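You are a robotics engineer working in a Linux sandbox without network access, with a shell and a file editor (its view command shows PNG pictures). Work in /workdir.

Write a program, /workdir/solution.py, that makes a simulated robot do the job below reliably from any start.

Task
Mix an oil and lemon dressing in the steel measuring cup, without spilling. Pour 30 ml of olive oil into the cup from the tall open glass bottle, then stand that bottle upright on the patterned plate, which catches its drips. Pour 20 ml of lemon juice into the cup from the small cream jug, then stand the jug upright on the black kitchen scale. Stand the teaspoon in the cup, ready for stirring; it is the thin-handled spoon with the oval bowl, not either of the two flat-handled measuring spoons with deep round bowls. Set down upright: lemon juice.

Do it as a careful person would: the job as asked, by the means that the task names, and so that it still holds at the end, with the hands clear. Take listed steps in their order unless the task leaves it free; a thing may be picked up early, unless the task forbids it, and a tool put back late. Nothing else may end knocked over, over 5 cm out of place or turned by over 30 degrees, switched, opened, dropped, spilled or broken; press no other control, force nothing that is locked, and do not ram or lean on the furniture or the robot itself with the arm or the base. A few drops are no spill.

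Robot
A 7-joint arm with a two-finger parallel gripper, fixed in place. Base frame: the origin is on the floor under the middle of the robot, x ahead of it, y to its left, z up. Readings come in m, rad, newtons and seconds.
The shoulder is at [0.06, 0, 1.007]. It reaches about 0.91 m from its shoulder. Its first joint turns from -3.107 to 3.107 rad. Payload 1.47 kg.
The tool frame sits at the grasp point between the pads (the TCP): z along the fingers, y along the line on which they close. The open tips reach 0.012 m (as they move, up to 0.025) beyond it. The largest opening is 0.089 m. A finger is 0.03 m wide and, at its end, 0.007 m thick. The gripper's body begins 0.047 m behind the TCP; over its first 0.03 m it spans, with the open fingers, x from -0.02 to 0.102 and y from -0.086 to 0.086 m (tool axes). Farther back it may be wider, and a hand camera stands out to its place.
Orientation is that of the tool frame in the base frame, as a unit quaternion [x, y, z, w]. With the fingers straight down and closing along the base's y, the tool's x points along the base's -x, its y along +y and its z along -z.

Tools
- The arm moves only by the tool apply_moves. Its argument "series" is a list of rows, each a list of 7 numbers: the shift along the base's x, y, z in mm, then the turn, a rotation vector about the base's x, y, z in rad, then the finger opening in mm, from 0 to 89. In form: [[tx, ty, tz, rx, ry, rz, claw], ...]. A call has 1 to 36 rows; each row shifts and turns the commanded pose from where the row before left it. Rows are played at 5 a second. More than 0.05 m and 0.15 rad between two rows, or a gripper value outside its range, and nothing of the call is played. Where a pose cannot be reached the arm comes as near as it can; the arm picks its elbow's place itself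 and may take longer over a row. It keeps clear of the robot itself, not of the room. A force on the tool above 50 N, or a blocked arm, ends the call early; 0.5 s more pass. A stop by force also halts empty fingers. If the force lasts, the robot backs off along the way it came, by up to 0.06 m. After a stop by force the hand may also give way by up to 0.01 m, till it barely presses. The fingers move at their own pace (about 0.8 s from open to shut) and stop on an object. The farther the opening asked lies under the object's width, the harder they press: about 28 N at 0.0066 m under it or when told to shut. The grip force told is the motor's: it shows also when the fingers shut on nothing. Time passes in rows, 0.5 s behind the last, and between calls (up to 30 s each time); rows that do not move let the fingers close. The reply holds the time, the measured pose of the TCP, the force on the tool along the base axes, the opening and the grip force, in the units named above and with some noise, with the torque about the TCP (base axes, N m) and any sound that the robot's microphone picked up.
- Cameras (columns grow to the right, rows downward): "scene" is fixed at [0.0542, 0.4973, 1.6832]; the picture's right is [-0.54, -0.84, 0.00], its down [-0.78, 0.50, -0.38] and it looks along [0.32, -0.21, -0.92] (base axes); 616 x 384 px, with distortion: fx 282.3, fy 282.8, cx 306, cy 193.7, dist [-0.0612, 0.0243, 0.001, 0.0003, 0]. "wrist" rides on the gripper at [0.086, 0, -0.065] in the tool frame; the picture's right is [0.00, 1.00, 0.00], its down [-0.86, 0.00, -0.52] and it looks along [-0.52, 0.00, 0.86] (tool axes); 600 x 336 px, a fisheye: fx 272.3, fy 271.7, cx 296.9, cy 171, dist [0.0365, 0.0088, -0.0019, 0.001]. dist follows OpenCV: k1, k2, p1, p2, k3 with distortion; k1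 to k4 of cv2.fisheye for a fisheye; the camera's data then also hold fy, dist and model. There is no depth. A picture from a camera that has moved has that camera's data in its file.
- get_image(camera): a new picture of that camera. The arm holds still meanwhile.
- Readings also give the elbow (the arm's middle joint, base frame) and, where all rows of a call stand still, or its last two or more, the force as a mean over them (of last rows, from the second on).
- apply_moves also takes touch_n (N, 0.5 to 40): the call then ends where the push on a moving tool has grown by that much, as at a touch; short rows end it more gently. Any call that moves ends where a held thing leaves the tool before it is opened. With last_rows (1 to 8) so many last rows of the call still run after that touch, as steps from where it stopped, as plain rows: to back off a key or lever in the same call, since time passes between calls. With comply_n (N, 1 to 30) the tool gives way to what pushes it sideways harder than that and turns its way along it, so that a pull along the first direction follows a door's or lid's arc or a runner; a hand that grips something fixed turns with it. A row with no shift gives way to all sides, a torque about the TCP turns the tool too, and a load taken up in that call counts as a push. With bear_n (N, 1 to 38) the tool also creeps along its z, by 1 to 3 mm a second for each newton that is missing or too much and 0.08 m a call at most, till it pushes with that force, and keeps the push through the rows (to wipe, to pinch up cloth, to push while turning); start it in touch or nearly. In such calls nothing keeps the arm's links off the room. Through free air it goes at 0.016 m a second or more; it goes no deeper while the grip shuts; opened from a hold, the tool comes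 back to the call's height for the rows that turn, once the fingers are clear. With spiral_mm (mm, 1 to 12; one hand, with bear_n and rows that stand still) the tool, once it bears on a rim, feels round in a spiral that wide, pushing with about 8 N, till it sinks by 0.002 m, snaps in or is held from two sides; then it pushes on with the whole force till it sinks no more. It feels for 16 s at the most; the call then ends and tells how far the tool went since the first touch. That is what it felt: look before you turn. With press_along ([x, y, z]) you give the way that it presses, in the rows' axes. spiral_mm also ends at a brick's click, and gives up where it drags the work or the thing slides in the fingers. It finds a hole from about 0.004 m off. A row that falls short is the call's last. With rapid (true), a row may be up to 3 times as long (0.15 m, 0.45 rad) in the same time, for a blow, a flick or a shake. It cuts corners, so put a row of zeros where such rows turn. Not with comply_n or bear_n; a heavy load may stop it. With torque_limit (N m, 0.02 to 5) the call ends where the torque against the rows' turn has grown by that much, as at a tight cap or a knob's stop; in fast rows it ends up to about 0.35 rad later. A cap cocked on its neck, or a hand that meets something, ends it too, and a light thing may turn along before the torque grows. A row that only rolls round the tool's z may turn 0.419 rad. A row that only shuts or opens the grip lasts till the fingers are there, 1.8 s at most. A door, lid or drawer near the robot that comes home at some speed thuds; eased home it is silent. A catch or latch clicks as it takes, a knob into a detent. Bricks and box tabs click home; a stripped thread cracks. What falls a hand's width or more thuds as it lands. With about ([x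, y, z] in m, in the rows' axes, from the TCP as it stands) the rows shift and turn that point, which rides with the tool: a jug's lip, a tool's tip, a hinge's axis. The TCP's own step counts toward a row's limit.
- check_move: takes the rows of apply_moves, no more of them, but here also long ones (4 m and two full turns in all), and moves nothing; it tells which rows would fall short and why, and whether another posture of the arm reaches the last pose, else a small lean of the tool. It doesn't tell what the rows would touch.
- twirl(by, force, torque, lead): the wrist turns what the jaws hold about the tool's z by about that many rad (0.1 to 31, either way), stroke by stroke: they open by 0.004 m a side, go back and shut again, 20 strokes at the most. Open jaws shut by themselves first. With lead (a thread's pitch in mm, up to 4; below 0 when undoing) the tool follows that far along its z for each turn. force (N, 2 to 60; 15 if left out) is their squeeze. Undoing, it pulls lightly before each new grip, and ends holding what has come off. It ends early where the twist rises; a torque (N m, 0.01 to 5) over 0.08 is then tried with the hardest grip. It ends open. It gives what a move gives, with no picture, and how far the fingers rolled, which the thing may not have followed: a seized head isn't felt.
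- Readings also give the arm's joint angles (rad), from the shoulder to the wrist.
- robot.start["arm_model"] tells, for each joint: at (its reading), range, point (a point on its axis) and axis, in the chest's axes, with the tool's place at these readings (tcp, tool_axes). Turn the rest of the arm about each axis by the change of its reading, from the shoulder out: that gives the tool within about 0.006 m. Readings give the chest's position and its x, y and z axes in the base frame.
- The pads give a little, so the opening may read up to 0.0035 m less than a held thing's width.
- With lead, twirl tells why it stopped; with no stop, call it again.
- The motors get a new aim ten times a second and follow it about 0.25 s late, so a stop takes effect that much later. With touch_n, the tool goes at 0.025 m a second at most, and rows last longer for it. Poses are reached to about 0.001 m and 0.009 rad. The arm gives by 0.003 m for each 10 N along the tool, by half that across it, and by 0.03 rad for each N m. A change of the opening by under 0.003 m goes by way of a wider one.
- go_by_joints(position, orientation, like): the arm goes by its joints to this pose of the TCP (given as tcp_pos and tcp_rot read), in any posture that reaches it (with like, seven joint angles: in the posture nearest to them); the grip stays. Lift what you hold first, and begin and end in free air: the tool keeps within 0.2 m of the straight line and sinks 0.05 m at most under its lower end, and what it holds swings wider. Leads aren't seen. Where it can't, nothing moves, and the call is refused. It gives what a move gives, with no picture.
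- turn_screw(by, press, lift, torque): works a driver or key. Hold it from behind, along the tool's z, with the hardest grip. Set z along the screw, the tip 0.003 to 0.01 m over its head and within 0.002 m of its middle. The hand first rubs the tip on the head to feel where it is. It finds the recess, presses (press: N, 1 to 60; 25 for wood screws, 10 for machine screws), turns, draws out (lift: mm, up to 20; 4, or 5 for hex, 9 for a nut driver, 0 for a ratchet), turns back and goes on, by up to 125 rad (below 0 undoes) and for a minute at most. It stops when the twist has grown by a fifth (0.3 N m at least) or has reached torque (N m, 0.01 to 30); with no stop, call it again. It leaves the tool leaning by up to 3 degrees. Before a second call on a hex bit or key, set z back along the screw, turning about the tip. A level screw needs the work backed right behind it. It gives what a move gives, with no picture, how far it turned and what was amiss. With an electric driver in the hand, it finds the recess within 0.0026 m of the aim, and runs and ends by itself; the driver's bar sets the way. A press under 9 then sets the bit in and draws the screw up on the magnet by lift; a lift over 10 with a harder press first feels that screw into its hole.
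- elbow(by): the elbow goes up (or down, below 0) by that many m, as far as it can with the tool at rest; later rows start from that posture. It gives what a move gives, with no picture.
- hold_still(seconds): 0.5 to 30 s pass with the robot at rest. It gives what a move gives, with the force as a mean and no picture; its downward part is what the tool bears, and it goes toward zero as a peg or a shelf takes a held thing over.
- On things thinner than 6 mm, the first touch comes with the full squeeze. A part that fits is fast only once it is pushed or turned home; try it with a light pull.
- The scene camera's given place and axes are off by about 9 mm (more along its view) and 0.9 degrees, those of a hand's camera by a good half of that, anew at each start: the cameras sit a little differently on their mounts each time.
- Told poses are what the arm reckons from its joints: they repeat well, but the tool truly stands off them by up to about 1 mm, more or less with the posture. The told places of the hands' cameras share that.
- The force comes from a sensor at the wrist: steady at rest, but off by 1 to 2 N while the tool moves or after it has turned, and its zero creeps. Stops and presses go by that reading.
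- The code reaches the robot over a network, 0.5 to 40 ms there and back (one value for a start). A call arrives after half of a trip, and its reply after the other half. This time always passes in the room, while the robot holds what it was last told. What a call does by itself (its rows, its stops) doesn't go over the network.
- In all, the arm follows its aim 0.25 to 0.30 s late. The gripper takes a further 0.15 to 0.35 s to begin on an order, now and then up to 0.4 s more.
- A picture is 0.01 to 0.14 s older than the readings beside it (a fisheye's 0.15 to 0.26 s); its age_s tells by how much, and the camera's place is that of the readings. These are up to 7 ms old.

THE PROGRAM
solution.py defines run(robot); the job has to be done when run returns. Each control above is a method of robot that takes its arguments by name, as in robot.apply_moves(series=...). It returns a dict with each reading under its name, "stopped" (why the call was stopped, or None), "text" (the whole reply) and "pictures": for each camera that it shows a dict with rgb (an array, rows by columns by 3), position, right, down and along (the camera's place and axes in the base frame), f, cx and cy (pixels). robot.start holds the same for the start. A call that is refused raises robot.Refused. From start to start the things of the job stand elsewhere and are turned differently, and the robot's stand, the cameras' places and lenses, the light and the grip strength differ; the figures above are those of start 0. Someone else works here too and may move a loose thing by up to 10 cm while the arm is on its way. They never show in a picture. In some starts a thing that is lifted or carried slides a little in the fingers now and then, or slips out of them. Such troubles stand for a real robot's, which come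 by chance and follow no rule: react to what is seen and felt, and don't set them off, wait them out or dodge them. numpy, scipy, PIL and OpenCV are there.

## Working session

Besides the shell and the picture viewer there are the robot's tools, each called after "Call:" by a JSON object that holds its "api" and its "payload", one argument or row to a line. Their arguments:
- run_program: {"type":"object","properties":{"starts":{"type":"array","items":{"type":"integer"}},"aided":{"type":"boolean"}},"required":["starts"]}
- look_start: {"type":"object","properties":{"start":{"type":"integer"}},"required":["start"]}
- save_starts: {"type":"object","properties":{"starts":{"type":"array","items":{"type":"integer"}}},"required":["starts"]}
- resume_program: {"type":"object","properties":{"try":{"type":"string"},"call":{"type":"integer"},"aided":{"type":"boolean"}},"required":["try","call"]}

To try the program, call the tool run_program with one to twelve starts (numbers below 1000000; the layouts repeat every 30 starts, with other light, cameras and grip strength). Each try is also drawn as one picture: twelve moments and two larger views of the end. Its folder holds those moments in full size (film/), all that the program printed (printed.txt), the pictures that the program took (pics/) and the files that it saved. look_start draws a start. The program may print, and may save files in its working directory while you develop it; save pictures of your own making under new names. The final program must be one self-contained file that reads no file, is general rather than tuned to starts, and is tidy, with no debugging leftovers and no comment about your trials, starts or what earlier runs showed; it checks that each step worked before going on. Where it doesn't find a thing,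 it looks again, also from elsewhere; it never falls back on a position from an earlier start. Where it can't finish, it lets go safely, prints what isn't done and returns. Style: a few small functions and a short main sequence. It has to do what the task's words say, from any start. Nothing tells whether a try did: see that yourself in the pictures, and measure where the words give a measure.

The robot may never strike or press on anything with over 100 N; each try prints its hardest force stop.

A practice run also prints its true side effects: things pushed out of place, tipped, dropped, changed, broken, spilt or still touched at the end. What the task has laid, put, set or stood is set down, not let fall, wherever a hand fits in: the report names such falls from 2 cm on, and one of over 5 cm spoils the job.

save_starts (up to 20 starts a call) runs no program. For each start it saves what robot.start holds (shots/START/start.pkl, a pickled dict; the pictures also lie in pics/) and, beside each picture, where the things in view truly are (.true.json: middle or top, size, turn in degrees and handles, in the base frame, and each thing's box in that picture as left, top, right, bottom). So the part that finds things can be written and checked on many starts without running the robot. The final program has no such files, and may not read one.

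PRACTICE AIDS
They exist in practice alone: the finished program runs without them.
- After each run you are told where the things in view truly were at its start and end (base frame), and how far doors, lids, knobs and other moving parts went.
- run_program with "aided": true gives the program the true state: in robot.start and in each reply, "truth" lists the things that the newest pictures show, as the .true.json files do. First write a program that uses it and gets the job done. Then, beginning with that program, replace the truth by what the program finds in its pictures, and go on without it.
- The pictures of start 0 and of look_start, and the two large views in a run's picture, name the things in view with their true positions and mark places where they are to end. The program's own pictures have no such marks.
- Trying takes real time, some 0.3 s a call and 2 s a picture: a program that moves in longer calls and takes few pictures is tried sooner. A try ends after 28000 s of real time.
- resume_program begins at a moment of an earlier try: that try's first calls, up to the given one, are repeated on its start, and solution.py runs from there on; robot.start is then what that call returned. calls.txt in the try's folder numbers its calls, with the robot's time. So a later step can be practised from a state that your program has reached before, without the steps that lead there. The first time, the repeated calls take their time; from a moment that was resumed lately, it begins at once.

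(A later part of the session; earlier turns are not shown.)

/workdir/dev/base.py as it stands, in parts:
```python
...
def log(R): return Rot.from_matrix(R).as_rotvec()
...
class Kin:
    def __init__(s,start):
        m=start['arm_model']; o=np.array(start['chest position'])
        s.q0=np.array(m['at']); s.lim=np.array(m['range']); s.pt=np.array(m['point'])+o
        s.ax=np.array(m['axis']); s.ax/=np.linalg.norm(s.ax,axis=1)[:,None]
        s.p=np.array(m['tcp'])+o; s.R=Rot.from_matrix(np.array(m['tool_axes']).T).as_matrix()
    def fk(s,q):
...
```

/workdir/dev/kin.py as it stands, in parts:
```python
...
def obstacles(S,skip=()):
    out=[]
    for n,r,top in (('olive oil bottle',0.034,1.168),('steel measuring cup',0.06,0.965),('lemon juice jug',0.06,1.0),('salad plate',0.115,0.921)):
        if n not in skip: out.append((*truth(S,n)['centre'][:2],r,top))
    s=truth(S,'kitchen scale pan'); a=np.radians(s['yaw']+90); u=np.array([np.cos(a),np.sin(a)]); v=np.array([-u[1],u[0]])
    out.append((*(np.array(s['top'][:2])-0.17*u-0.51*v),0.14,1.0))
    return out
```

View /workdir/v/s.png

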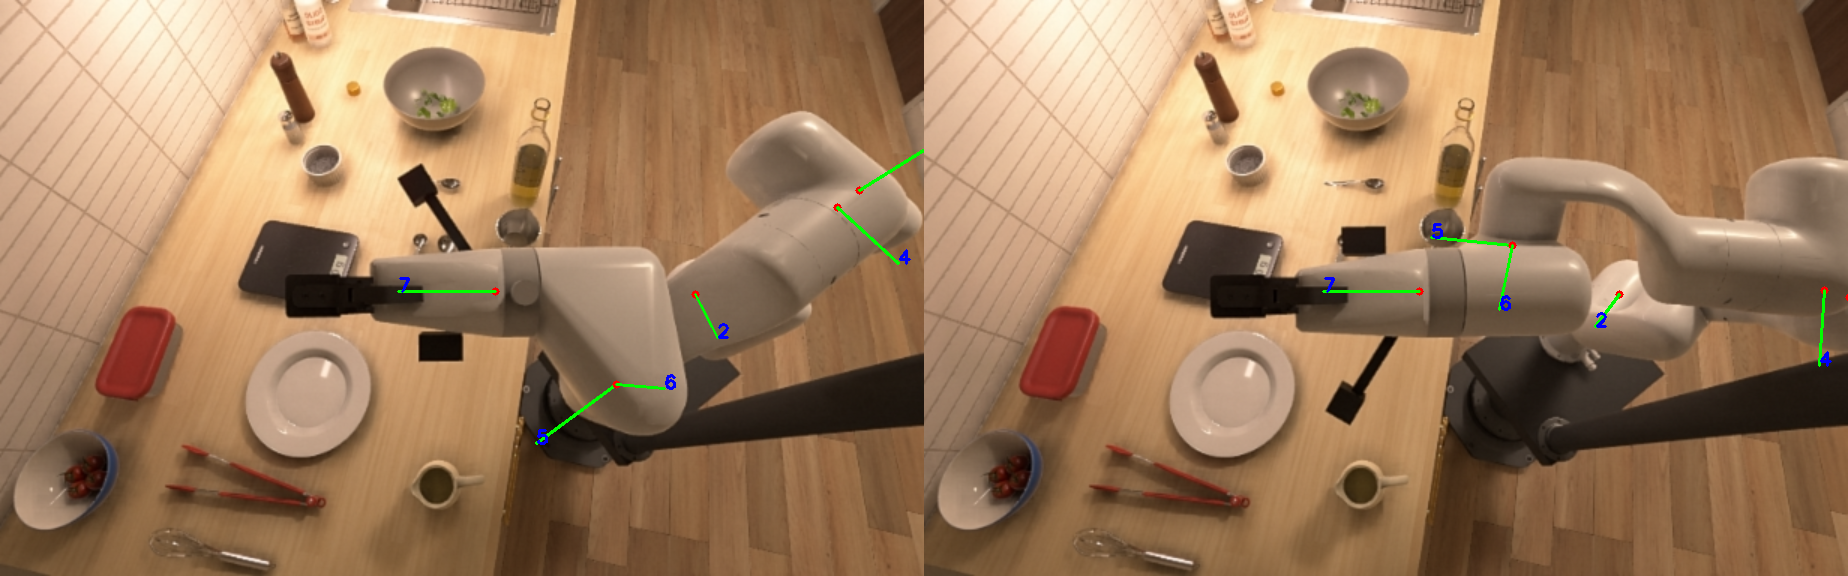

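```bash
cd /workdir; mkdir -p src; cat > src/a_geom.py <<'E'
"""Mix an oil and lemon dressing in the steel measuring cup.

Things are found by fitting their outlines to the pictures.  Each handling (grasp, carry, pour, set
down) is chosen from many sampled routes, played through on a model of the arm.  The liquids are dosed
in small pours, with the level in the cup measured after each.  Lengths are in m, angles in rad.
"""
from dataclasses import dataclass

import cv2
import numpy as np
from scipy import ndimage, optimize
from scipy.spatial.transform import Rotation

X, Y, Z = np.eye(3)
DEG = np.pi / 180
COUNTER = 0.9
RNG = np.random.default_rng(0)


class Trouble(Exception):
    """A step could not be done."""


# ---------------------------------------------------------------- poses (4 x 4, singly or in batches)

def shift(*xyz):
    v = np.stack(np.broadcast_arrays(*xyz), -1) if len(xyz) == 3 else np.asarray(xyz[0], float)
    pose = np.tile(np.eye(4), v.shape[:-1] + (1, 1))
    pose[..., :3, 3] = v
    return pose


def turn(axis, angle=1.0):
    v = np.asarray(axis) * np.asarray(angle, float)[..., None]
    pose = np.tile(np.eye(4), v.shape[:-1] + (1, 1))
    pose[..., :3, :3] = Rotation.from_rotvec(v.reshape(-1, 3)).as_matrix().reshape(v.shape + (3,))
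    return pose


def place_of(pose):
    return pose[..., :3, 3]


def carried(pose, points):
    """Points given in the frame of a pose, in the base frame."""
    return points @ np.swapaxes(pose[..., :3, :3], -1, -2) + place_of(pose)[..., None, :]


def gap(a, b):
    """Shift and rotation vector that lead from pose a to pose b."""
    rot = b[..., :3, :3] @ np.swapaxes(a[..., :3, :3], -1, -2)
    rotvec = Rotation.from_matrix(rot.reshape(-1, 3, 3)).as_rotvec().reshape(rot.shape[:-1])
    return place_of(b) - place_of(a), rotvec


def moved(pose, step, rotvec):
    out = turn(rotvec) @ pose
    out[..., :3, 3] = place_of(pose) + step
    return out


def heading(direction):
    return np.arctan2(direction[..., 1], direction[..., 0])


def wrapped(angle):
    return (angle + np.pi) % (2 * np.pi) - np.pi


def pointing(azimuth, pitch):
    """The tool pointing along an azimuth, pitch below level, with its camera on top."""
    return turn(Z, azimuth) @ turn(Y, np.pi / 2 + pitch) @ turn(Z, np.pi)


E
cat > src/c_plan.py <<'E'
# ---------------------------------------------------------------- a model of the arm, and routes tried on it

SHOULDER = np.array([0.06, 0.0, 1.007])
MAST = (-0.11, 0.175, 0.035, 1.5)            # obstacles are upright cylinders: x, y, radius, top
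HEAD = np.array([-0.08, 0.18, 1.55])
PALM = [(0, y, -0.07, 0.025) for y in (-0.03, 0, 0.03)] + [(0, y, -0.11, 0.036) for y in (-0.017, 0.017)] + [
    (0.089, 0, -0.086, 0.021), (0.055, 0, -0.115, 0.015), (-0.042, 0, -0.104, 0.025), (0, 0, -0.165, 0.045),
    (0, 0, -0.21, 0.043), (0, 0, -0.255, 0.043)]


def hand_balls(opening):
    """Balls (x, y, z, radius) that cover the hand, in the tool frame."""
    y, tip = opening / 2, 0.025 - 1.6 * opening ** 2
    finger = [(x, y + 0.005, tip - back, 0.009) for x in (-0.008, 0.008) for back in (0.008, 0.03)]
    finger += [(0, 0.04 + 0.75 * y, -0.045 - 0.6 * y, 0.013), (0, 0.02 + 0.85 * y, -0.045, 0.013)]
    return np.array(PALM + finger + [(x, -y, z, r) for x, y, z, r in finger])


def clear_of(centres, radii, obstacles):
    """The least distance from the balls of each candidate to the obstacles."""
    x, y, radius, top = np.array(obstacles).T
    side = np.hypot(centres[..., :1] - x, centres[..., 1:2] - y) - radius
    above = centres[..., 2:] - top
    distance = np.where((side > 0) & (above > 0), np.hypot(side, above), np.maximum(side, above))
    return (distance.min(-1) - radii).min(-1)


class ArmModel:
    """Kinematics and clearances for batches of joint angles."""

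    def __init__(self, start):
        told, chest = start["arm_model"], np.array(start["chest position"])
        self.at, (self.low, self.high) = np.array(told["at"]), np.array(told["range"]).T
        self.points = np.vstack([told["point"], told["tcp"]]) + chest
        self.axes = np.array(told["axis"]) / np.linalg.norm(told["axis"], axis=1, keepdims=True)
        self.cross = np.cross(np.eye(3), self.axes[:, None])
        self.tool = Rotation.from_matrix(np.transpose(told["tool_axes"])).as_matrix()

    def forward(self, q):
        """The tool's pose, and the joints' places and axes."""
        a = (q - self.at)[..., None, None]
        turns = np.eye(3) + np.sin(a) * self.cross + (1 - np.cos(a)) * (self.cross @ self.cross)
        points, axes, rot = np.empty((len(q), 8, 3)), np.empty((len(q), 7, 3)), np.eye(3)
        points[:, 0] = self.points[0]
        for i in range(7):
            rot = rot @ turns[:, i]
            axes[:, i] = rot @ self.axes[i]
            points[:, i + 1] = points[:, i] + rot @ (self.points[i + 1] - self.points[i])
        pose = shift(points[:, 7])
        pose[:, :3, :3] = rot @ self.tool
        return pose, points[:, :7], axes

    def reach(self, q, goal, rounds, damping=1e-4):
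        """The joints nearest to q that reach the goals, as the robot picks them, and what is left over."""
        for done in range(rounds + 1):
            pose, points, axes = self.forward(q)
            error = np.hstack(gap(pose, goal))
            if done == rounds:
                return q, np.abs(error).max(1)
            jac = np.concatenate([np.cross(axes, place_of(pose)[:, None] - points), axes], 2)
            step = (jac @ np.linalg.solve(jac.swapaxes(1, 2) @ jac + damping * np.eye(6), error[..., None]))[..., 0]
            q = np.clip(q + step / np.maximum(1, 2 * np.abs(step).max(1, keepdims=True)), self.low, self.high)

    def freedom(self, q):
        return np.minimum(q - self.low, self.high - q).min(1)

    def clearance(self, q, obstacles, opening=0.089, touching=()):
        """The room left to the counter, the obstacles and the robot itself.  The fingers may meet the
        counter and the things in touching, which the rest of the arm has to keep off."""
        pose, points, axes = self.forward(q)
        upper = [points[:, 2] - axes[:, 2] * back for back in (0.2, 0.1, 0)]
        fore = [points[:, 3] - axes[:, 3] * 0.03] + [points[:, 4] - axes[:, 4] * back for back in (0.3, 0.23, 0.16)]
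        wrist = [points[:, 4] - axes[:, 4] * 0.09 - axes[:, 5] * 0.04, points[:, 4] - axes[:, 5] * 0.045, points[:, 4]]
        hand = hand_balls(opening)
        centres = np.concatenate([np.stack(upper + fore + wrist, 1), carried(pose, hand[:, :3])], 1)
        radii = np.r_[0.06, 0.06, 0.06, 0.085, 0.06, 0.055, 0.05, 0.05, 0.052, 0.052, hand[:, 3]]

        def apart(a, b):
            return (np.linalg.norm(centres[:, a, None] - centres[:, None, b], axis=3) - radii[a, None] - radii[b]).min((1, 2))

        body = slice(0, 10 + len(PALM))
        room = [clear_of(centres, radii, [MAST, *obstacles]),
                (centres[:, body, 2] - radii[body]).min(1) - COUNTER,
                (np.linalg.norm(centres - HEAD, axis=2) - radii).min(1) - 0.12,
                clear_of(centres[:, 5:], radii[5:], [(*SHOULDER[:2], 0.075, 1.075)]),
                apart(slice(7, None), slice(0, 3)), apart(slice(10, None), slice(3, 7)) + 0.01]
        if touching:
            room.append(clear_of(centres[:, :10], radii[:10], touching))
        else:
            room.append((centres[..., 2] - radii).min(1) - COUNTER)
        return np.min(room, 0)


class Routes:
    """Candidate routes of the hand, extended leg by leg; those that the arm can't follow drop out.
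    Whatever array is set as an attribute holds one row for each candidate."""

    def __init__(self, model, q, **choices):
        self.model = model
        self.first = self.q = q
        self.pose = model.forward(q)[0]
        self.room, self.freedom, self.cost = np.ones(len(q)), np.ones(len(q)), np.zeros(len(q))
        vars(self).update(choices)

    @classmethod
    def anywhere(cls, model, poses, **choices):
        """Routes that begin at the poses, in whatever posture."""
        seeds = RNG.uniform(0.7 * model.low, 0.7 * model.high, (len(poses), 7))
        seeds[:, 0] = heading(place_of(poses) - SHOULDER) + RNG.normal(0, 0.8, len(poses))
        seeds[:, 1:3] *= 0.5
        q, error = model.reach(seeds, poses, 25, 1e-3)
        routes = cls(model, q, **choices)
        routes.pose = poses
        routes.keep((error < 1e-3) & (model.freedom(q) > 0.15))
        return routes

    def __len__(self):
        return len(self.q)

    def keep(self, which):
        vars(self).update({name: rows[which] for name, rows in vars(self).items() if isinstance(rows, np.ndarray)})
        if not len(self):
            raise Trouble("the arm has no clear way")

    def score(self):
        return np.minimum(self.room / 0.03, 1) + np.minimum(self.freedom / 0.4, 1) - self.cost

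    def branch(self, count):
        """Copy the candidates, the better ones more often, to try different next legs on them."""
        weight = np.exp(2.5 * self.score())
        self.keep(RNG.choice(len(self), count, p=weight / weight.sum()))
        return count

    def follow(self, name, poses, obstacles, load=None, least=0.008, **hand):
        """Add a leg through the poses.  load: balls of a held thing, whose frame the tool has at self.grip."""
        setattr(self, name, np.stack([np.broadcast_to(pose, self.pose.shape) for pose in poses], 1))
        for k in range(len(poses)):
            step, rotvec = gap(self.pose, getattr(self, name)[:, k])
            parts = int(max(np.linalg.norm(step, axis=1).max() / 0.03, np.linalg.norm(rotvec, axis=1).max() / 0.15)) + 1
            self.step, self.rotvec = step / parts, rotvec / parts
            for _ in range(parts):
                self.pose = moved(self.pose, self.step, self.rotvec)
                q, error = self.model.reach(self.q, self.pose, 2)
                swing, self.q = np.abs(q - self.q).max(1), q
                allowed = 0.02 + 2.5 * np.linalg.norm(self.rotvec, axis=1) + 10 * np.linalg.norm(self.step, axis=1)
                self.room = np.minimum(self.room, self.model.clearance(q, obstacles, **hand))
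                if load is not None:
                    centres = carried(self.pose @ np.linalg.inv(self.grip), load[:, :3])
                    fixed = [MAST, (*SHOULDER[:2], 0.12, 1.4), (0, 0, 2, COUNTER)]
                    self.room = np.minimum(self.room, clear_of(centres, load[:, 3], fixed + obstacles))
                self.freedom = np.minimum(self.freedom, self.model.freedom(q))
                self.cost = self.cost + 0.04 * swing
                self.keep((error < 2e-3) & (swing < allowed) & (self.room > least) & (self.freedom > 0.08))

    def best(self, count=1):
        self.keep(np.argsort(-self.score())[:count])
        return self


def joint_line(a, b, step):
    return np.linspace(a, b, int(np.abs(b - a).max() / step) + 2)


def joint_way(model, start, goal, obstacles):
    """Joint angles to pass through on a clear way from start to goal."""
    need = min(0.05, model.clearance(np.array([start, goal]), obstacles).min() - 0.004)

    def free(a, b):
        return model.clearance(joint_line(a, b, 0.05), obstacles).min() >= need

    if free(start, goal):
        return [goal]
    trees = [[start]], [[goal]]
    for attempt in range(1500):
        near = start + (goal - start) * RNG.uniform() + RNG.normal(0, 0.25 + attempt / 400, 7)
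        via = np.clip(near, model.low + 0.1, model.high - 0.1)
        joined = []
        for tree in trees:
            way = min(tree, key=lambda way: np.linalg.norm(way[-1] - via) + 0.5 * len(way))
            if free(way[-1], via):
                tree.append(way + [via])
                joined.append(way)
        if len(joined) == 2:
            return joined[0][1:] + [via] + joined[1][::-1]
    raise Trouble("the arm has no clear way")


E
cat > dev/offl.py <<'E'
import json,pickle,time,sys
exec(open('src/a_geom.py').read()); exec(open('src/c_plan.py').read())
def layout(s):
    st=pickle.load(open(f'shots/{s}/start.pkl','rb'))
    T={x['name']:x for x in json.load(open(f'shots/{s}/pics/000_scene.true.json'))['things']}
    def P(n,off=0,add=0):
        t=T[n]; c=t.get('centre',t.get('top')); return shift(c[0],c[1],COUNTER)@turn(Z,t['yaw']*DEG)@shift(off,0,0)@turn(Z,add)
    sc=P('kitchen scale pan',0,np.pi/2)
    return st,dict(bottle=P('olive oil bottle'),cup=P('steel measuring cup',0.015),jug=P('lemon juice jug',-0.019,np.pi),plate=P('salad plate'),scale=sc,spoon=P('teaspoon'),bowl=sc@shift(-0.203,-0.47,0),salt=sc@shift(0.006,-0.24,0))
def obst(W,*skip):
    D=dict(bottle=(0.033,0.268),cup=(0.05,0.065),jug=(0.04,0.1),plate=(0.115,0.021),scale=(0.12,0.018),bowl=(0.135,0.095),salt=(0.07,0.046))
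    o=[(*place_of(W[n])[:2],r,COUNTER+h) for n,(r,h) in D.items() if n not in skip]
    if 'jug' not in skip: o.append((*place_of(W['jug']@shift(-0.055,0,0))[:2],0.025,0.985))
    return o
U=RNG.uniform
BOT=np.array([(0,0,z,0.034) for z in (0.025,0.06,0.095,0.13,0.165)]+[(0,0,z,0.015) for z in (0.21,0.235,0.257)])
JUG=np.array([(0,0,0.036,0.04),(0,0,0.075,0.033),(0.027,0,0.092,0.012),(-0.055,0,0.055,0.028)])
def carry(r,name,goal,z,ob,load,**kw):
    """goal: upright object pose"""
    a=r.pose@np.linalg.inv(r.grip); n=len(r)
    d=wrapped(heading(goal[:,:3,0])-heading(a[:,:3,0])); d=np.where((np.abs(d)>2)&(U(size=n)<0.5),d-2*np.pi*np.sign(d),d)
    pa,pb=place_of(a).copy(),place_of(goal).copy()
    mid=(pa+pb)/2; out=mid-SHOULDER; out[:,2]=0; mid=mid+out/np.linalg.norm(out,axis=1,keepdims=True)*U(0,0.15,(n,1))+Z*U(0,0.1,(n,1))
    r.follow(name,[shift(mid)@turn(Z,heading(a[:,:3,0])+d/2)@r.grip,goal@r.grip],ob,load,**kw)
def plan(model,W,kind,N=1500):
    t0=time.time(); log=[]
    if kind=='bottle':
        grip=shift(0,0,U(0.115,0.135,N*2))@pointing(U(-np.pi,np.pi,N*2),U(0,15,N*2)*DEG); load=BOT; lip=np.array([0.012,0,0.268]); tilts=(30,55,75,88); op=0.064; dest=W['plate']@shift(0,0,0.008)
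    else:
        grip=shift(0,0,0.078+np.zeros(N*2))@pointing(U(-30,30,N*2)*DEG,U(40,65,N*2)*DEG); load=JUG; lip=np.array([0.038,0,0.1]); tilts=(25,50,70,85); op=0.06; dest=W['scale']@shift(0,0,0.018)
    g=W[kind]@grip; r=Routes.anywhere(model,g@shift(0,0,-0.11),grip=grip); log.append(len(r))
    try:
        ob=obst(W,kind); me=[o for o in obst(W) if o not in ob]
        r.follow('at',[r.pose],obst(W))
        r.follow('approach',[W[kind]@r.grip],ob,touching=me); log.append(len(r))
        r.follow('lift',[shift(0,0,0.12)@r.pose],ob,opening=op); log.append(len(r))
        n=r.branch(N)
        if kind=='bottle':
            spin=RNG.choice([-1,1],n)*U(70,110,n)*DEG-heading(r.grip[:,:3,2]); r.grip=turn(Z,spin)@r.grip
        az=U(-np.pi,np.pi,n); h=U(0.02,0.05,n); r.cost=r.cost+h*10
        r.spot=shift(place_of(W['cup'])+Z*(0.065+h[:,None]))@turn(Z,az)
        def tilted(t): return r.spot@shift(0,0,lip[2]*max(0,np.cos(t*DEG)-np.cos(tilts[-2]*DEG))*0.75)@turn(Y,t*DEG)@shift(-lip)
        ready=shift(0,0,0.04)@r.spot@shift(-lip[2]*0.5-0.02,0,0)
        carry(r,'go',ready,0,ob,load,opening=op); log.append(len(r))
        r.follow('tilt',[tilted(t)@r.grip for t in tilts],ob,load,opening=op); log.append(len(r))
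        r.follow('untilt',[tilted(t)@r.grip for t in tilts[-2::-1]]+[r.go[:,-1]],ob,load,opening=op)
        n=r.branch(N)
        off=U(-1,1,(n,2))*(0.01 if kind=='bottle' else 0.03); r.cost=r.cost+np.hypot(*off.T)*10
        r.down=dest@shift(off[:,0],off[:,1],0)@turn(Z,U(-np.pi,np.pi,n))
        carry(r,'go2',shift(0,0,0.07)@r.down,0,ob,load,opening=op); log.append(len(r))
        r.follow('lower',[r.down@r.grip,r.down@r.grip@shift(0,0,-0.11)],ob); log.append(len(r))
        r.best(); G=r.grip[0]
        print(kind,log,'room %.3f free %.2f cost %.2f'%(r.room[0],r.freedom[0],r.cost[0]),'pitch %.0f'%(np.arcsin(-G[2,2])/DEG),'az %.0f'%(wrapped(heading(r.approach[0,0,:3,2])-heading(place_of(W[kind])-SHOULDER))/DEG),'h %.3f'%(r.spot[0,2,3]-0.965),np.round(r.first[0],1),'%.1fs'%(time.time()-t0))
    except Trouble as e: print(kind,log,'FAIL')
if __name__=='__main__':
  for s in range(30):
    if s==28: continue
    st,W=layout(s); m=ArmModel(st); print(s,end=' ')
    plan(m,W,'bottle'); W['bottle']=W['plate']@shift(0,0,0.008); print('   ',end=''); plan(m,W,'jug')
E
OMP_NUM_THREADS=1 python3 dev/offl.py
```

```text
0 bottle [666, 356, 345, 498] FAIL
   jug [1986, 1040, 1004, 1090, 109, 133, 130] room 0.011 free 0.73 cost 0.81 pitch 45 az -21 h 0.050 [ 2.  -0.4 -0.3  2.4 -0.9  0.6  1.2] 3.4s
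1 bottle [690, 420, 409, 429] FAIL
   jug [1705, 707, 694, 1024, 95, 453, 421] room 0.008 free 0.39 cost 0.77 pitch 63 az -51 h 0.046 [ 1.2 -1.  -0.2  2.5 -0.6  1.7  1.7] 3.2s
2 bottle [695, 399, 396, 452] FAIL
   jug [840, 529, 528, 866, 79, 228, 215] room 0.009 free 0.58 cost 0.71 pitch 60 az -119 h 0.047 [ 1.1  0.1  0.   1.7 -0.4  1.8  2.4] 2.6s
3 bottle [789, 332, 328, 442] FAIL
   jug [1916, 1131, 1109, 1087, 136, 17, 16] room 0.011 free 0.54 cost 0.95 pitch 46 az -12 h 0.049 [ 1.5 -0.2  0.2  2.3 -0.5  0.3  0.6] 2.8s
4 bottle [728, 373, 364, 505] FAIL
   jug [1868, 1554, 1545, 854, 117, 222, 219] room 0.012 free 0.79 cost 0.75 pitch 51 az 70 h 0.050 [ 1.5 -0.3 -0.6  2.2  0.5  1.3 -1.8] 3.0s
5 bottle [740, 438, 433, 471] FAIL
   jug [1941, 1633, 1615, 856, 78, 33, 30] room 0.010 free 0.50 cost 0.81 pitch 46 az 45 h 0.048 [ 1.  -0.7 -0.   2.6  0.8  1.2 -1.7] 2.7s
6 bottle [806, 492, 490, 409] FAIL
   jug [2061, 1627, 1611, 884, 92, 67, 67] room 0.010 free 0.51 cost 0.85 pitch 50 az 30 h 0.049 [ 1.3 -1.4 -0.9  2.6 -0.8  1.  -0. ] 2.9s
7 bottle [766, 413, 410, 398] FAIL
   jug [1941, 1282, 1277, 567, 43, 45, 42] room 0.011 free 0.54 cost 0.88 pitch 49 az 66 h 0.049 [ 0.7 -1.3 -1.   2.3 -0.5  1.3 -0.9] 2.4s
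8 bottle [878, 491, 489, 386] FAIL
   jug [1619, 335, 312, 743, 65, 11, 11] room 0.009 free 0.58 cost 0.95 pitch 43 az -91 h 0.047 [ 1.2  0.6  1.2  1.5 -1.1  2.1  2.4] 2.4s
9 bottle [753, 416, 414, 468] FAIL
   jug [1323, 1160, 1144, 701, 78, 41, 41] room 0.011 free 0.64 cost 0.83 pitch 42 az 107 h 0.049 [ 1.4  0.4 -0.4  1.4  0.7  2.  -2.4] 2.9s
10 bottle [716, 417, 415, 351] FAIL
   jug [1520, 1076, 1067, 833, 86, 40, 39] room 0.011 free 0.53 cost 0.91 pitch 42 az -62 h 0.050 [ 0.2 -0.4  0.4  2.4 -0.7  1.3  1.9] 2.8s
11 bottle [714, 419, 408, 445] FAIL
   jug [312, 71, 71, 812, 63, 121, 119] room 0.009 free 0.54 cost 0.76 pitch 50 az -100 h 0.047 [ 1.7  0.8  0.7  0.8 -1.   2.1  2.1] 2.7s
12 bottle [659, 345, 329, 454] FAIL
   jug [1932, 1358, 1357, 887, 93, 33, 32] room 0.011 free 0.42 cost 0.96 pitch 55 az 36 h 0.050 [-0.1 -0.9 -0.1  2.6  0.5  1.1 -1.2] 3.1s
13 bottle [766, 474, 471, 427] FAIL
   jug [25, 1, 1, 1132, 113] FAIL
14 bottle [689, 409, 395, 428] FAIL
   jug [2032, 1305, 1282, 1001, 124, 222, 218] room 0.011 free 0.54 cost 0.80 pitch 54 az -31 h 0.050 [ 1.7 -0.7  0.1  2.5 -0.5  0.9  1.1] 3.0s
15 bottle [692, 408, 384, 407] FAIL
   jug [445, 297, 297, 276, 26, 78, 77] room 0.011 free 0.58 cost 0.89 pitch 43 az 146 h 0.049 [ 0.1  0.8  0.9  0.9 -0.1  2.3 -2.3] 2.0s
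16 bottle [705, 431, 426, 397] FAIL
   jug [1536, 1018, 1000, 850, 97, 38, 38] room 0.011 free 0.49 cost 0.86 pitch 46 az -56 h 0.049 [ 0.2 -0.6  0.2  2.5 -0.7  1.4  1.8] 2.7s
17 bottle [778, 337, 336, 388] FAIL
   jug [938, 537, 535, 429, 15, 162, 158] room 0.009 free 0.59 cost 0.82 pitch 52 az 123 h 0.048 [-1.4  0.3  0.8  1.6  0.2  1.9 -2.3] 2.5s
18 bottle [717, 436, 428, 483] FAIL
   jug [1006, 555, 555, 881, 86] FAIL
19 bottle [767, 519, 517, 457] FAIL
   jug [1290, 1088, 1087, 673, 77, 2, 2] room 0.009 free 0.09 cost 1.17 pitch 42 az -108 h 0.047 [ 0.3  0.6  0.9  1.2 -0.9  2.2  2.5] 2.5s
20 bottle [753, 427, 421, 494] FAIL
   jug [1414, 1253, 1241, 822, 77, 17, 17] room 0.011 free 0.50 cost 0.83 pitch 45 az 72 h 0.050 [ 1.4 -0.  -0.5  2.   0.8  1.4 -2. ] 2.5s
21 bottle [696, 391, 382, 464] FAIL
   jug [1240, 867, 866, 656, 66, 66, 65] room 0.010 free 0.55 cost 0.81 pitch 41 az 94 h 0.048 [ 2.2 -1.3 -1.3  1.6 -0.4  1.6 -1.3] 2.2s
22 bottle [776, 472, 466, 447] FAIL
   jug [801, 250, 250, 721, 73, 229, 227] room 0.011 free 0.44 cost 0.76 pitch 45 az -99 h 0.049 [ 1.6  0.5  0.8  1.3 -0.9  2.   2.3] 2.2s
23 bottle [758, 395, 391, 460] FAIL
   jug [903, 677, 674, 559, 50, 276, 270] room 0.011 free 0.82 cost 0.78 pitch 55 az 101 h 0.049 [ 1.5  0.1 -0.3  1.7  0.5  1.7 -2.2] 2.4s
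24 bottle [784, 474, 469, 358] FAIL
   jug [1831, 793, 776, 893, 95, 7, 7] room 0.010 free 0.42 cost 0.90 pitch 47 az -29 h 0.049 [ 1.4 -0.8  0.3  2.7 -0.4  0.7  1. ] 3.0s
25 bottle [606, 287, 278, 473] FAIL
   jug [1643, 1231, 1228, 476, 31, 434, 406] room 0.009 free 0.71 cost 0.70 pitch 48 az 75 h 0.047 [ 0.9 -0.7 -1.1  2.1  0.1  1.3 -1.5] 3.0s
26 bottle [891, 522, 517, 442] FAIL
   jug [1159, 813, 810, 503, 42, 423, 415] room 0.011 free 0.77 cost 0.76 pitch 56 az 82 h 0.049 [ 0.9 -0.1 -0.4  1.9  0.5  1.5 -1.9] 2.7s
27 bottle [718, 451, 444, 418] FAIL
   jug [472, 237, 237, 729, 39, 457, 414] room 0.010 free 0.48 cost 0.75 pitch 63 az -178 h 0.048 [-1.5 -1.3  1.1  1.1  1.1  2.5  2.3] 3.0s
29 bottle [776, 449, 448, 435] FAIL
   jug [1709, 1335, 1333, 760, 91, 49, 48] room 0.011 free 0.43 cost 0.81 pitch 42 az 51 h 0.049 [ 0.7 -0.7 -0.2  2.6  0.7  1.3 -1.8] 3.0s
```

```bash
cd /workdir
cat > src/d_arm.py <<'E'
# ---------------------------------------------------------------- the arm itself

class Arm:
    """Moves the robot and keeps the pose and the opening that it was last told."""

    def __init__(self, robot):
        self.robot, self.reading, self.model = robot, robot.start, ArmModel(robot.start)
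        self.pose, self.opening = self.measured(), 0.089

    def measured(self):
        return shift(self.reading["tcp_pos"]) @ turn(Rotation.from_quat(self.reading["tcp_rot"]).as_rotvec())

    def joints(self):
        return np.array(self.reading["joint angles"])

    def play(self, poses, **options):
        """Send one row for each pose.  Tells why the robot stopped early, if it did."""
        for k in range(0, len(poses), 36):
            rows = []
            for pose in poses[k:k + 36]:
                step, rotvec = gap(self.pose, pose)
                rows.append([*(1000 * step).tolist(), *rotvec.tolist(), 1000 * float(self.opening)])
                self.pose = pose
            self.reading = self.robot.apply_moves(series=rows, **options)
            step, rotvec = gap(self.pose, self.measured())
            if self.reading["stopped"] or np.linalg.norm(step) > 0.012 or np.linalg.norm(rotvec) > 0.08:
                self.pose = self.measured()
                return self.reading["stopped"] or "fell short"
        return None

    def glide(self, poses, speed=0.12, **options):
        """Go through the poses, easing in and out so that nothing sloshes."""
        corners = np.array([self.pose, *poses])
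        step, rotvec = gap(corners[:-1], corners[1:])
        length = np.maximum(np.linalg.norm(step, axis=1), 0.25 * np.linalg.norm(rotvec, axis=1)) + 1e-9
        ends = np.r_[0, np.cumsum(length)]
        count = np.arange(int(ends[-1] / (0.2 * speed) + 2 * min(1, ends[-1] / 0.03)) + 1)
        pace = np.minimum(np.minimum(count, count[::-1]) + 1, 3)
        along = np.cumsum(pace) / pace.sum() * ends[-1]
        leg = np.clip(np.searchsorted(ends, along) - 1, 0, len(length) - 1)
        part = ((along - ends[leg]) / length[leg])[:, None]
        return self.play(moved(corners[leg], step[leg] * part, rotvec[leg] * part), **options)

    def go(self, poses, speed=0.12):
        stop = self.glide(poses, speed)
        if stop:
            raise Trouble("the arm stopped: " + stop)

    def grip(self, opening):
        self.opening = opening
        self.play([self.pose] * 3)
        return self.reading["gripper_width"]

    def swing(self, goal, obstacles):
        """Take the empty hand to a posture."""
        for via in joint_way(self.model, self.joints(), goal, obstacles):
            for q in joint_line(self.joints(), via, 0.8)[1:]:
                pose = self.model.forward(q[None])[0][0]
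                try:
                    self.reading = self.robot.go_by_joints(position=place_of(pose).tolist(), like=q.tolist(),
                                                           orientation=Rotation.from_matrix(pose[:3, :3]).as_quat().tolist())
                except self.robot.Refused as refusal:
                    raise Trouble(f"the arm would not move: {refusal}")
                self.pose = pose
                if self.reading["stopped"]:
                    self.pose = self.measured()
                    raise Trouble("the arm stopped: " + self.reading["stopped"])


E
cat > dev/common.py <<'E'
import pickle
np.set_printoptions(precision=4, suppress=True, linewidth=160)
U=RNG.uniform
SHOTS=[]
def shot(arm,cam='wrist',tag=''):
    r=arm.robot.get_image(camera=cam); p=dict(r['pictures'][cam]); p['tag']=tag; p['cam']=cam
    p['read']={k:v for k,v in arm.reading.items() if k not in('pictures','truth')}; p['truth']=r.get('truth')
    SHOTS.append(p); return p
def save(robot,name='e.pkl'): pickle.dump({'shots':SHOTS,'start':robot.start},open(name,'wb'))
def world(truth):
    T={x['name']:x for x in truth}
    def P(n,off=0,add=0):
        t=T[n]; c=t.get('centre',t.get('top')); return shift(c[0],c[1],COUNTER)@turn(Z,t['yaw']*DEG)@shift(off,0,0)@turn(Z,add)
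    sc=P('kitchen scale pan',0,np.pi/2)
    return dict(bottle=P('olive oil bottle'),cup=P('steel measuring cup',0.015),jug=P('lemon juice jug',-0.019,np.pi),plate=P('salad plate'),scale=sc,spoon=P('teaspoon'),bowl=sc@shift(-0.203,-0.47,0),salt=sc@shift(0.006,-0.24,0))
def obst(W,*skip):
    D=dict(bottle=(0.033,0.268),cup=(0.044,0.065),jug=(0.04,0.1),plate=(0.115,0.021),scale=(0.12,0.018),bowl=(0.135,0.095),salt=(0.07,0.046))
    o=[(*place_of(W[n])[:2],r,COUNTER+h) for n,(r,h) in D.items() if n not in skip]
    if 'jug' not in skip: o.append((*place_of(W['jug']@shift(-0.055,0,0))[:2],0.025,0.985))
    if 'cup' not in skip: o.append((*place_of(W['cup']@shift(-0.056,0,0))[:2],0.013,0.962))
    return o
BOT=np.array([(0,0,z,0.034) for z in (0.025,0.06,0.095,0.13,0.165)]+[(0,0,z,0.015) for z in (0.21,0.235,0.257)])
JUG=np.array([(0,0,0.036,0.038),(0,0,0.072,0.030),(0.028,0,0.094,0.01),(-0.052,0,0.055,0.028)])
CAMERA=shift(0.086,0,-0.065)@turn(Y,-np.arctan2(0.518,0.855))@turn(Z,np.pi/2)   # x right, y down, z along
def carry(r,name,goal,ob,load,**kw):
    a=r.pose@np.linalg.inv(r.grip); n=len(r)
    d=wrapped(heading(goal[:,:3,0])-heading(a[:,:3,0])); d=np.where((np.abs(d)>2)&(U(size=n)<0.5),d-2*np.pi*np.sign(d),d)
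    pa,pb=place_of(a).copy(),place_of(goal).copy()
    mid=(pa+pb)/2; out=mid-SHOULDER; out[:,2]=0; mid=mid+out/np.linalg.norm(out,axis=1,keepdims=True)*U(0,0.15,(n,1))+Z*U(0,0.1,(n,1))
    r.follow(name,[shift(mid)@turn(Z,heading(a[:,:3,0])+d/2)@r.grip,goal@r.grip],ob,load,**kw)
def tilted(kind,spot,t):
    if kind=='bottle':
        lip=np.array([0.012,0,0.268]); up=np.maximum(0,COUNTER+0.04+0.268*np.cos(t*DEG)+0.02*np.sin(t*DEG)-spot[...,2,3])
    else:
        lip=np.array([0.038,0,0.1]); up=0.075*max(0,np.cos(t*DEG)-np.cos(55*DEG))/(1-np.cos(55*DEG))+0*spot[...,2,3]
    return spot@shift(0,0,up)@turn(Y,t*DEG)@shift(-lip)
def plan(model,W,kind,dest,N=1500):
    log=[]
    if kind=='bottle':
        grip=shift(0,0,U(0.12,0.135,N*2))@pointing(U(-np.pi,np.pi,N*2),U(0,12,N*2)*DEG); load=BOT; tilts=(20,40,60,75,82,89); op=0.064
    else:
        grip=shift(0,0,0.078+np.zeros(N*2))@pointing(U(-30,30,N*2)*DEG,U(40,65,N*2)*DEG); load=JUG; tilts=(25,55,70,85); op=0.06
    g=W[kind]@grip; r=Routes.anywhere(model,g@shift(0,0,-0.11),grip=grip); log.append(len(r))
    try:
        ob=obst(W,kind); me=[o for o in obst(W) if o not in ob]
        r.follow('at',[r.pose],obst(W))
        r.follow('approach',[W[kind]@r.grip],ob,touching=me); log.append(len(r))
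        r.follow('lift',[shift(0,0,0.12)@r.pose],ob,opening=op); log.append(len(r))
        n=r.branch(N)
        if kind=='bottle':
            spin=RNG.choice([-1,1],n)*U(80,100,n)*DEG-heading(r.grip[:,:3,2]); r.grip=turn(Z,spin)@r.grip
        az=U(-np.pi,np.pi,n); h=U(0.018,0.045,n); r.cost=r.cost+h*20
        r.spot=shift(place_of(W['cup'])+Z*(0.065+h[:,None]))@turn(Z,az)@shift(-0.012,0,0)
        ready=shift(0,0,0.06 if kind=='bottle' else 0.01)@tilted(kind,r.spot,0)@shift(-0.1 if kind=='bottle' else 0,0,0)
        carry(r,'go',ready,ob,load,opening=op); log.append(len(r))
        r.follow('tilt',[tilted(kind,r.spot,t)@shift(-0.1*max(0,1-t/60) if kind=='bottle' else 0,0,0)@r.grip for t in tilts],ob,load,opening=op); log.append(len(r))
        r.follow('untilt',[r.tilt[:,k] for k in range(len(tilts)-2,-1,-1)]+[r.go[:,-1]],ob,load,opening=op)
        n=r.branch(N)
        off=U(-1,1,(n,2))*(0.01 if kind=='bottle' else 0.03); r.cost=r.cost+np.hypot(*off.T)*10
        r.down=dest@shift(off[:,0],off[:,1],0)@turn(Z,U(-np.pi,np.pi,n))
        carry(r,'go2',shift(0,0,0.07)@r.down,ob,load,opening=op); log.append(len(r))
        r.follow('lower',[r.down@r.grip,r.down@r.grip@shift(0,0,-0.11)],ob); log.append(len(r))
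        r.best(); G=r.grip[0]
        print(kind,log,'room %.3f free %.2f cost %.2f'%(r.room[0],r.freedom[0],r.cost[0]),'pitch %.0f'%(np.arcsin(-G[2,2])/DEG),'az %.0f'%(wrapped(heading(r.approach[0,0,:3,2])-heading(place_of(W[kind])-SHOULDER))/DEG),'h %.3f'%(r.spot[0,2,3]-0.965),np.round(r.first[0],1))
        return r
    except Trouble as e: print(kind,log,'FAIL')
def inspect_pose(model,q,grip,cup,ob,load,op,maxtilt,N=3000):
    """tool poses near the present one from which the camera sees into the cup"""
    r=Routes(model,np.tile(q,(N,1)),grip=np.tile(grip,(N,1,1)))
    goal=turn(RNG.normal(0,0.45,(N,3)))@r.pose
    ray=np.c_[U(-0.85,0.85,N),U(-0.3,0.15,N)]; t=np.linalg.norm(ray,axis=1,keepdims=True); ray=np.c_[np.sin(t)*ray/t,np.cos(t)]
    cam=goal@CAMERA; d=(cam[:,:3,:3]@ray[...,None])[...,0]; dist=U(0.13,0.22,(N,1))
    goal[:,:3,3]+=place_of(cup)+Z*0.03-d*dist-place_of(cam)
    axis=(goal@np.linalg.inv(grip))[:,:3,2]
    r.goal=goal; r.elev=np.arcsin(-d[:,2])/DEG; r.dist=dist[:,0]; r.ray=ray; r.cost=dist[:,0]*3+np.linalg.norm(np.hstack(gap(r.pose,goal)),axis=1)*0.5
    r.keep((axis[:,2]>np.cos(maxtilt*DEG))&(r.elev>52)&(r.elev<68)&(np.abs(ray[:,0])>0.66))
    r.follow('look',[r.goal],ob,load,opening=op); n=len(r); r.best(); print('inspect',n,r.elev,r.dist,r.ray,r.room)
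    return r.look[0,0]
E
cat > dev/offl.py <<'E'
import json,time,sys
for f in ('src/a_geom.py','src/c_plan.py','dev/common.py'): exec(open(f).read())
for s in map(int,sys.argv[1:]):
    st=pickle.load(open(f'shots/{s}/start.pkl','rb')); W=world(json.load(open(f'shots/{s}/pics/000_scene.true.json'))['things']); m=ArmModel(st); print(s,end=' ')
    plan(m,W,'bottle',W['plate']@shift(0,0,0.008)); W['bottle']=W['plate']@shift(0,0,0.008); print('   ',end=''); plan(m,W,'jug',W['scale']@shift(0,0,0.018))
E
OMP_NUM_THREADS=1 python3 dev/offl.py 0 1 2 3 7 8 10 13 16 18 19 24 25 29
```

```text
0 bottle [655, 357, 348, 519, 48, 126, 109] room 0.025 free 0.47 cost 0.99 pitch 6 az 61 h 0.035 [-0.8 -0.1  0.   2.4  1.1  1.8 -2.4]
   jug [1950, 1034, 993, 868, 646, 106, 105] room 0.014 free 0.72 cost 1.02 pitch 53 az -27 h 0.035 [ 1.2 -0.4  0.5  2.3 -0.3  0.6  0.8]
1 bottle [662, 369, 363, 466, 25, 430, 310] room 0.024 free 0.43 cost 0.82 pitch 2 az 44 h 0.027 [-1.8 -0.3 -0.   2.7  1.4  1.7 -2.4]
   jug [1623, 660, 647, 674, 415, 447, 434] room 0.009 free 0.40 cost 0.91 pitch 64 az -47 h 0.027 [ 1.4 -1.1 -0.3  2.5 -0.7  1.8  1.8]
2 bottle [685, 382, 378, 458, 33, 228, 186] room 0.028 free 0.40 cost 0.96 pitch 7 az 102 h 0.037 [ 0.8 -1.2 -1.8  1.3  0.2  1.8 -1.7]
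   jug [835, 529, 529, 592, 342, 255, 248] room 0.009 free 0.54 cost 0.81 pitch 45 az -120 h 0.026 [ 1.1  0.3  0.1  1.5 -0.5  2.   2.5]
3 bottle [794, 352, 345, 448, 44, 195, 174] room 0.030 free 0.46 cost 0.99 pitch 7 az 103 h 0.037 [-0.8  0.3  0.4  1.9  0.6  2.2 -2.5]
   jug [1813, 1076, 1048, 855, 597, 25, 25] room 0.016 free 0.59 cost 1.17 pitch 43 az 13 h 0.039 [ 1.2 -0.2  0.4  2.4  0.9  0.3 -1. ]
7 bottle [727, 402, 400, 430, 69, 409, 280] room 0.024 free 0.73 cost 0.81 pitch 2 az 76 h 0.029 [ 0.2 -1.2 -1.9  1.5  0.5  1.3 -1.8]
   jug [1935, 1290, 1286, 472, 289, 43, 42] room 0.013 free 0.53 cost 1.06 pitch 48 az 53 h 0.035 [ 0.5 -1.3 -1.   2.5 -0.4  1.1 -0.7]
8 bottle [871, 526, 522, 410, 28, 182, 161] room 0.024 free 0.39 cost 0.88 pitch 7 az 77 h 0.029 [-0.7  0.6  0.2  1.6  1.2  1.8 -2.2]
   jug [1602, 320, 295, 511, 367, 8, 7] room 0.018 free 0.43 cost 1.33 pitch 50 az -100 h 0.042 [ 1.6  0.4  0.6  1.4 -0.8  1.9  2.3]
10 bottle [711, 388, 387, 382, 30, 236, 159] room 0.032 free 0.47 cost 1.01 pitch 8 az 69 h 0.039 [-1.1  0.9 -0.9  1.3  1.9  2.1 -2.1]
   jug [1542, 1123, 1115, 656, 364, 56, 54] room 0.009 free 0.68 cost 0.87 pitch 44 az -106 h 0.027 [ 0.5  0.2 -0.   1.6 -0.6  1.9  2.3]
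13 bottle [749, 463, 458, 436, 124, 260, 219] room 0.023 free 0.58 cost 0.78 pitch 5 az 88 h 0.026 [-2.3  0.8  0.9  1.5  0.7  1.7 -2. ]
   jug [14, 2, 2, 612, 408] FAIL
16 bottle [732, 412, 410, 343, 57, 282, 203] room 0.022 free 0.49 cost 0.78 pitch 11 az 23 h 0.026 [-0.1 -0.1 -1.2  2.3  2.1  0.7 -2.4]
   jug [1603, 1062, 1036, 675, 496, 39, 37] room 0.015 free 0.63 cost 1.05 pitch 41 az -98 h 0.037 [-0.6  0.1  1.   1.9 -0.6  1.9  2.4]
18 bottle [686, 435, 426, 505, 37, 283, 227] room 0.029 free 0.57 cost 0.98 pitch 10 az 119 h 0.036 [ 1.7 -1.3 -1.7  1.   0.1  2.2 -1.7]
   jug [935, 508, 508, 695, 407, 1, 1] room 0.017 free 0.11 cost 1.56 pitch 42 az -110 h 0.041 [ 1.5  0.5 -0.2  1.2 -0.5  2.   2.2]
19 bottle [753, 489, 482, 327, 42, 165, 131] room 0.024 free 0.55 cost 0.94 pitch 7 az -89 h 0.031 [ 0.8  1.  -1.2  1.5 -0.5  1.6  1.9]
   jug [1312, 1090, 1089, 574, 386, 1, 1] room 0.013 free 0.20 cost 1.36 pitch 42 az -91 h 0.035 [ 0.4  0.3  0.6  1.6 -0.8  1.8  2.3]
24 bottle [761, 454, 448, 414, 24, 106, 67] room 0.020 free 0.47 cost 1.17 pitch 6 az 96 h 0.040 [ 2.2 -1.1 -2.1  1.3  0.5  1.8 -1.9]
   jug [1844, 809, 790, 776, 413, 2, 2] room 0.010 free 0.23 cost 1.14 pitch 48 az -45 h 0.028 [ 1.4 -0.6  0.4  2.5 -0.6  1.   1.4]
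25 bottle [595, 300, 289, 530, 47, 377, 262] room 0.024 free 0.59 cost 0.88 pitch 0 az -127 h 0.031 [-0.6  1.3 -1.3  1.1 -0.2  2.3  1.7]
   jug [1595, 1180, 1177, 345, 147, 428, 409] room 0.017 free 0.41 cost 1.07 pitch 49 az 62 h 0.041 [ 1.  -1.1 -1.   2.3 -0.3  1.2 -0.9]
29 bottle [781, 427, 422, 422, 50, 172, 149] room 0.020 free 0.43 cost 0.81 pitch 4 az -53 h 0.026 [-0.1  0.4  0.6  1.9 -1.7  1.7  2.3]
   jug [1717, 1379, 1377, 583, 407, 29, 28] room 0.014 free 0.56 cost 1.12 pitch 41 az 98 h 0.036 [ 0.7  0.  -0.1  1.9  0.6  1.8 -2.4]
```

```bash
cd /workdir; cat > dev/e3.py <<'E'
def run(robot):
    arm=Arm(robot); W=world(robot.start['truth']); m=arm.model
    arm.go([shift(0,0,0.08)@arm.pose])
    try:
      for kind,dest,op,angles,load,safe in (('bottle',W['plate']@shift(0,0,0.008),0.064,(78,80,81,82,83),BOT,62),('jug',W['scale']@shift(0,0,0.018),0.06,(50,56,62,68),JUG,40)):
        r=plan(m,W,kind,dest)
        arm.swing(r.first[0],obst(W)); print(arm.joints()-r.first[0]); shot(arm,tag='pre')
        arm.go(r.approach[0]); print('grip',arm.grip(0.0),arm.reading['gripper_force'],arm.reading['ft_force']); shot(arm,tag='held')
        arm.go(r.lift[0]); print('lift',arm.reading['ft_force'],arm.reading['wrist_torque'],arm.reading['gripper_width']); s=shot(arm,tag='lifted'); print([t for t in s['truth'] if kind in t['name']])
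        arm.go(r.go[0]); arm.go(r.tilt[0,:3 if kind=='bottle' else 1])
        home=tilted(kind,r.spot[0],safe)@r.grip[0]; arm.go([home])
        look=inspect_pose(m,arm.joints(),r.grip[0],W['cup'],obst(W,kind),load,op,safe)
        arm.go([look]); shot(arm,tag='cup0')
        for a in angles:
            arm.go([home]+[tilted(kind,r.spot[0],t)@r.grip[0] for t in (a-8,a-4)]); arm.go([tilted(kind,r.spot[0],a)@r.grip[0]],0.02)
            arm.reading=robot.hold_still(seconds=0.5)
            s=shot(arm,tag=f'pour{a}'); shot(arm,'scene',f'pour{a}')
            print(a,arm.reading['clock'],arm.reading['ft_force'],arm.reading['wrist_torque'],arm.reading['gripper_width'],np.arccos((arm.measured()@np.linalg.inv(r.grip[0]))[2,2])/DEG,[(t['centre'],t['tilt']) for t in s['truth'] if kind in t['name']],[k for k in arm.reading if 'sound' in k or 'heard' in k])
            arm.reading=robot.hold_still(seconds=2); print(arm.reading['text'][-300:] if a==angles[-1] else '')
            arm.go([tilted(kind,r.spot[0],t)@r.grip[0] for t in (a-4,a-8)]+[home]); arm.go([look]); shot(arm,tag=f'cup{a}')
        arm.go([home]); arm.go(r.untilt[0,-3 if kind=='bottle' else -2:]); shot(arm,tag='upright')
        arm.go(r.go2[0]); print(arm.glide([shift(0,0,0.012)@r.lower[0,0]])); print(arm.glide([shift(0,0,-0.01)@r.lower[0,0]],0.01,touch_n=3),place_of(arm.pose)-place_of(r.lower[0,0]),arm.reading['ft_force'])
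        arm.grip(0.089); arm.go([r.lower[0,1]]); shot(arm,tag='placed'); W[kind]=r.down[0]
    finally: save(robot)
E
cat src/a_geom.py src/c_plan.py src/d_arm.py dev/common.py dev/e3.py > solution.py
```

```text
(no output)
```

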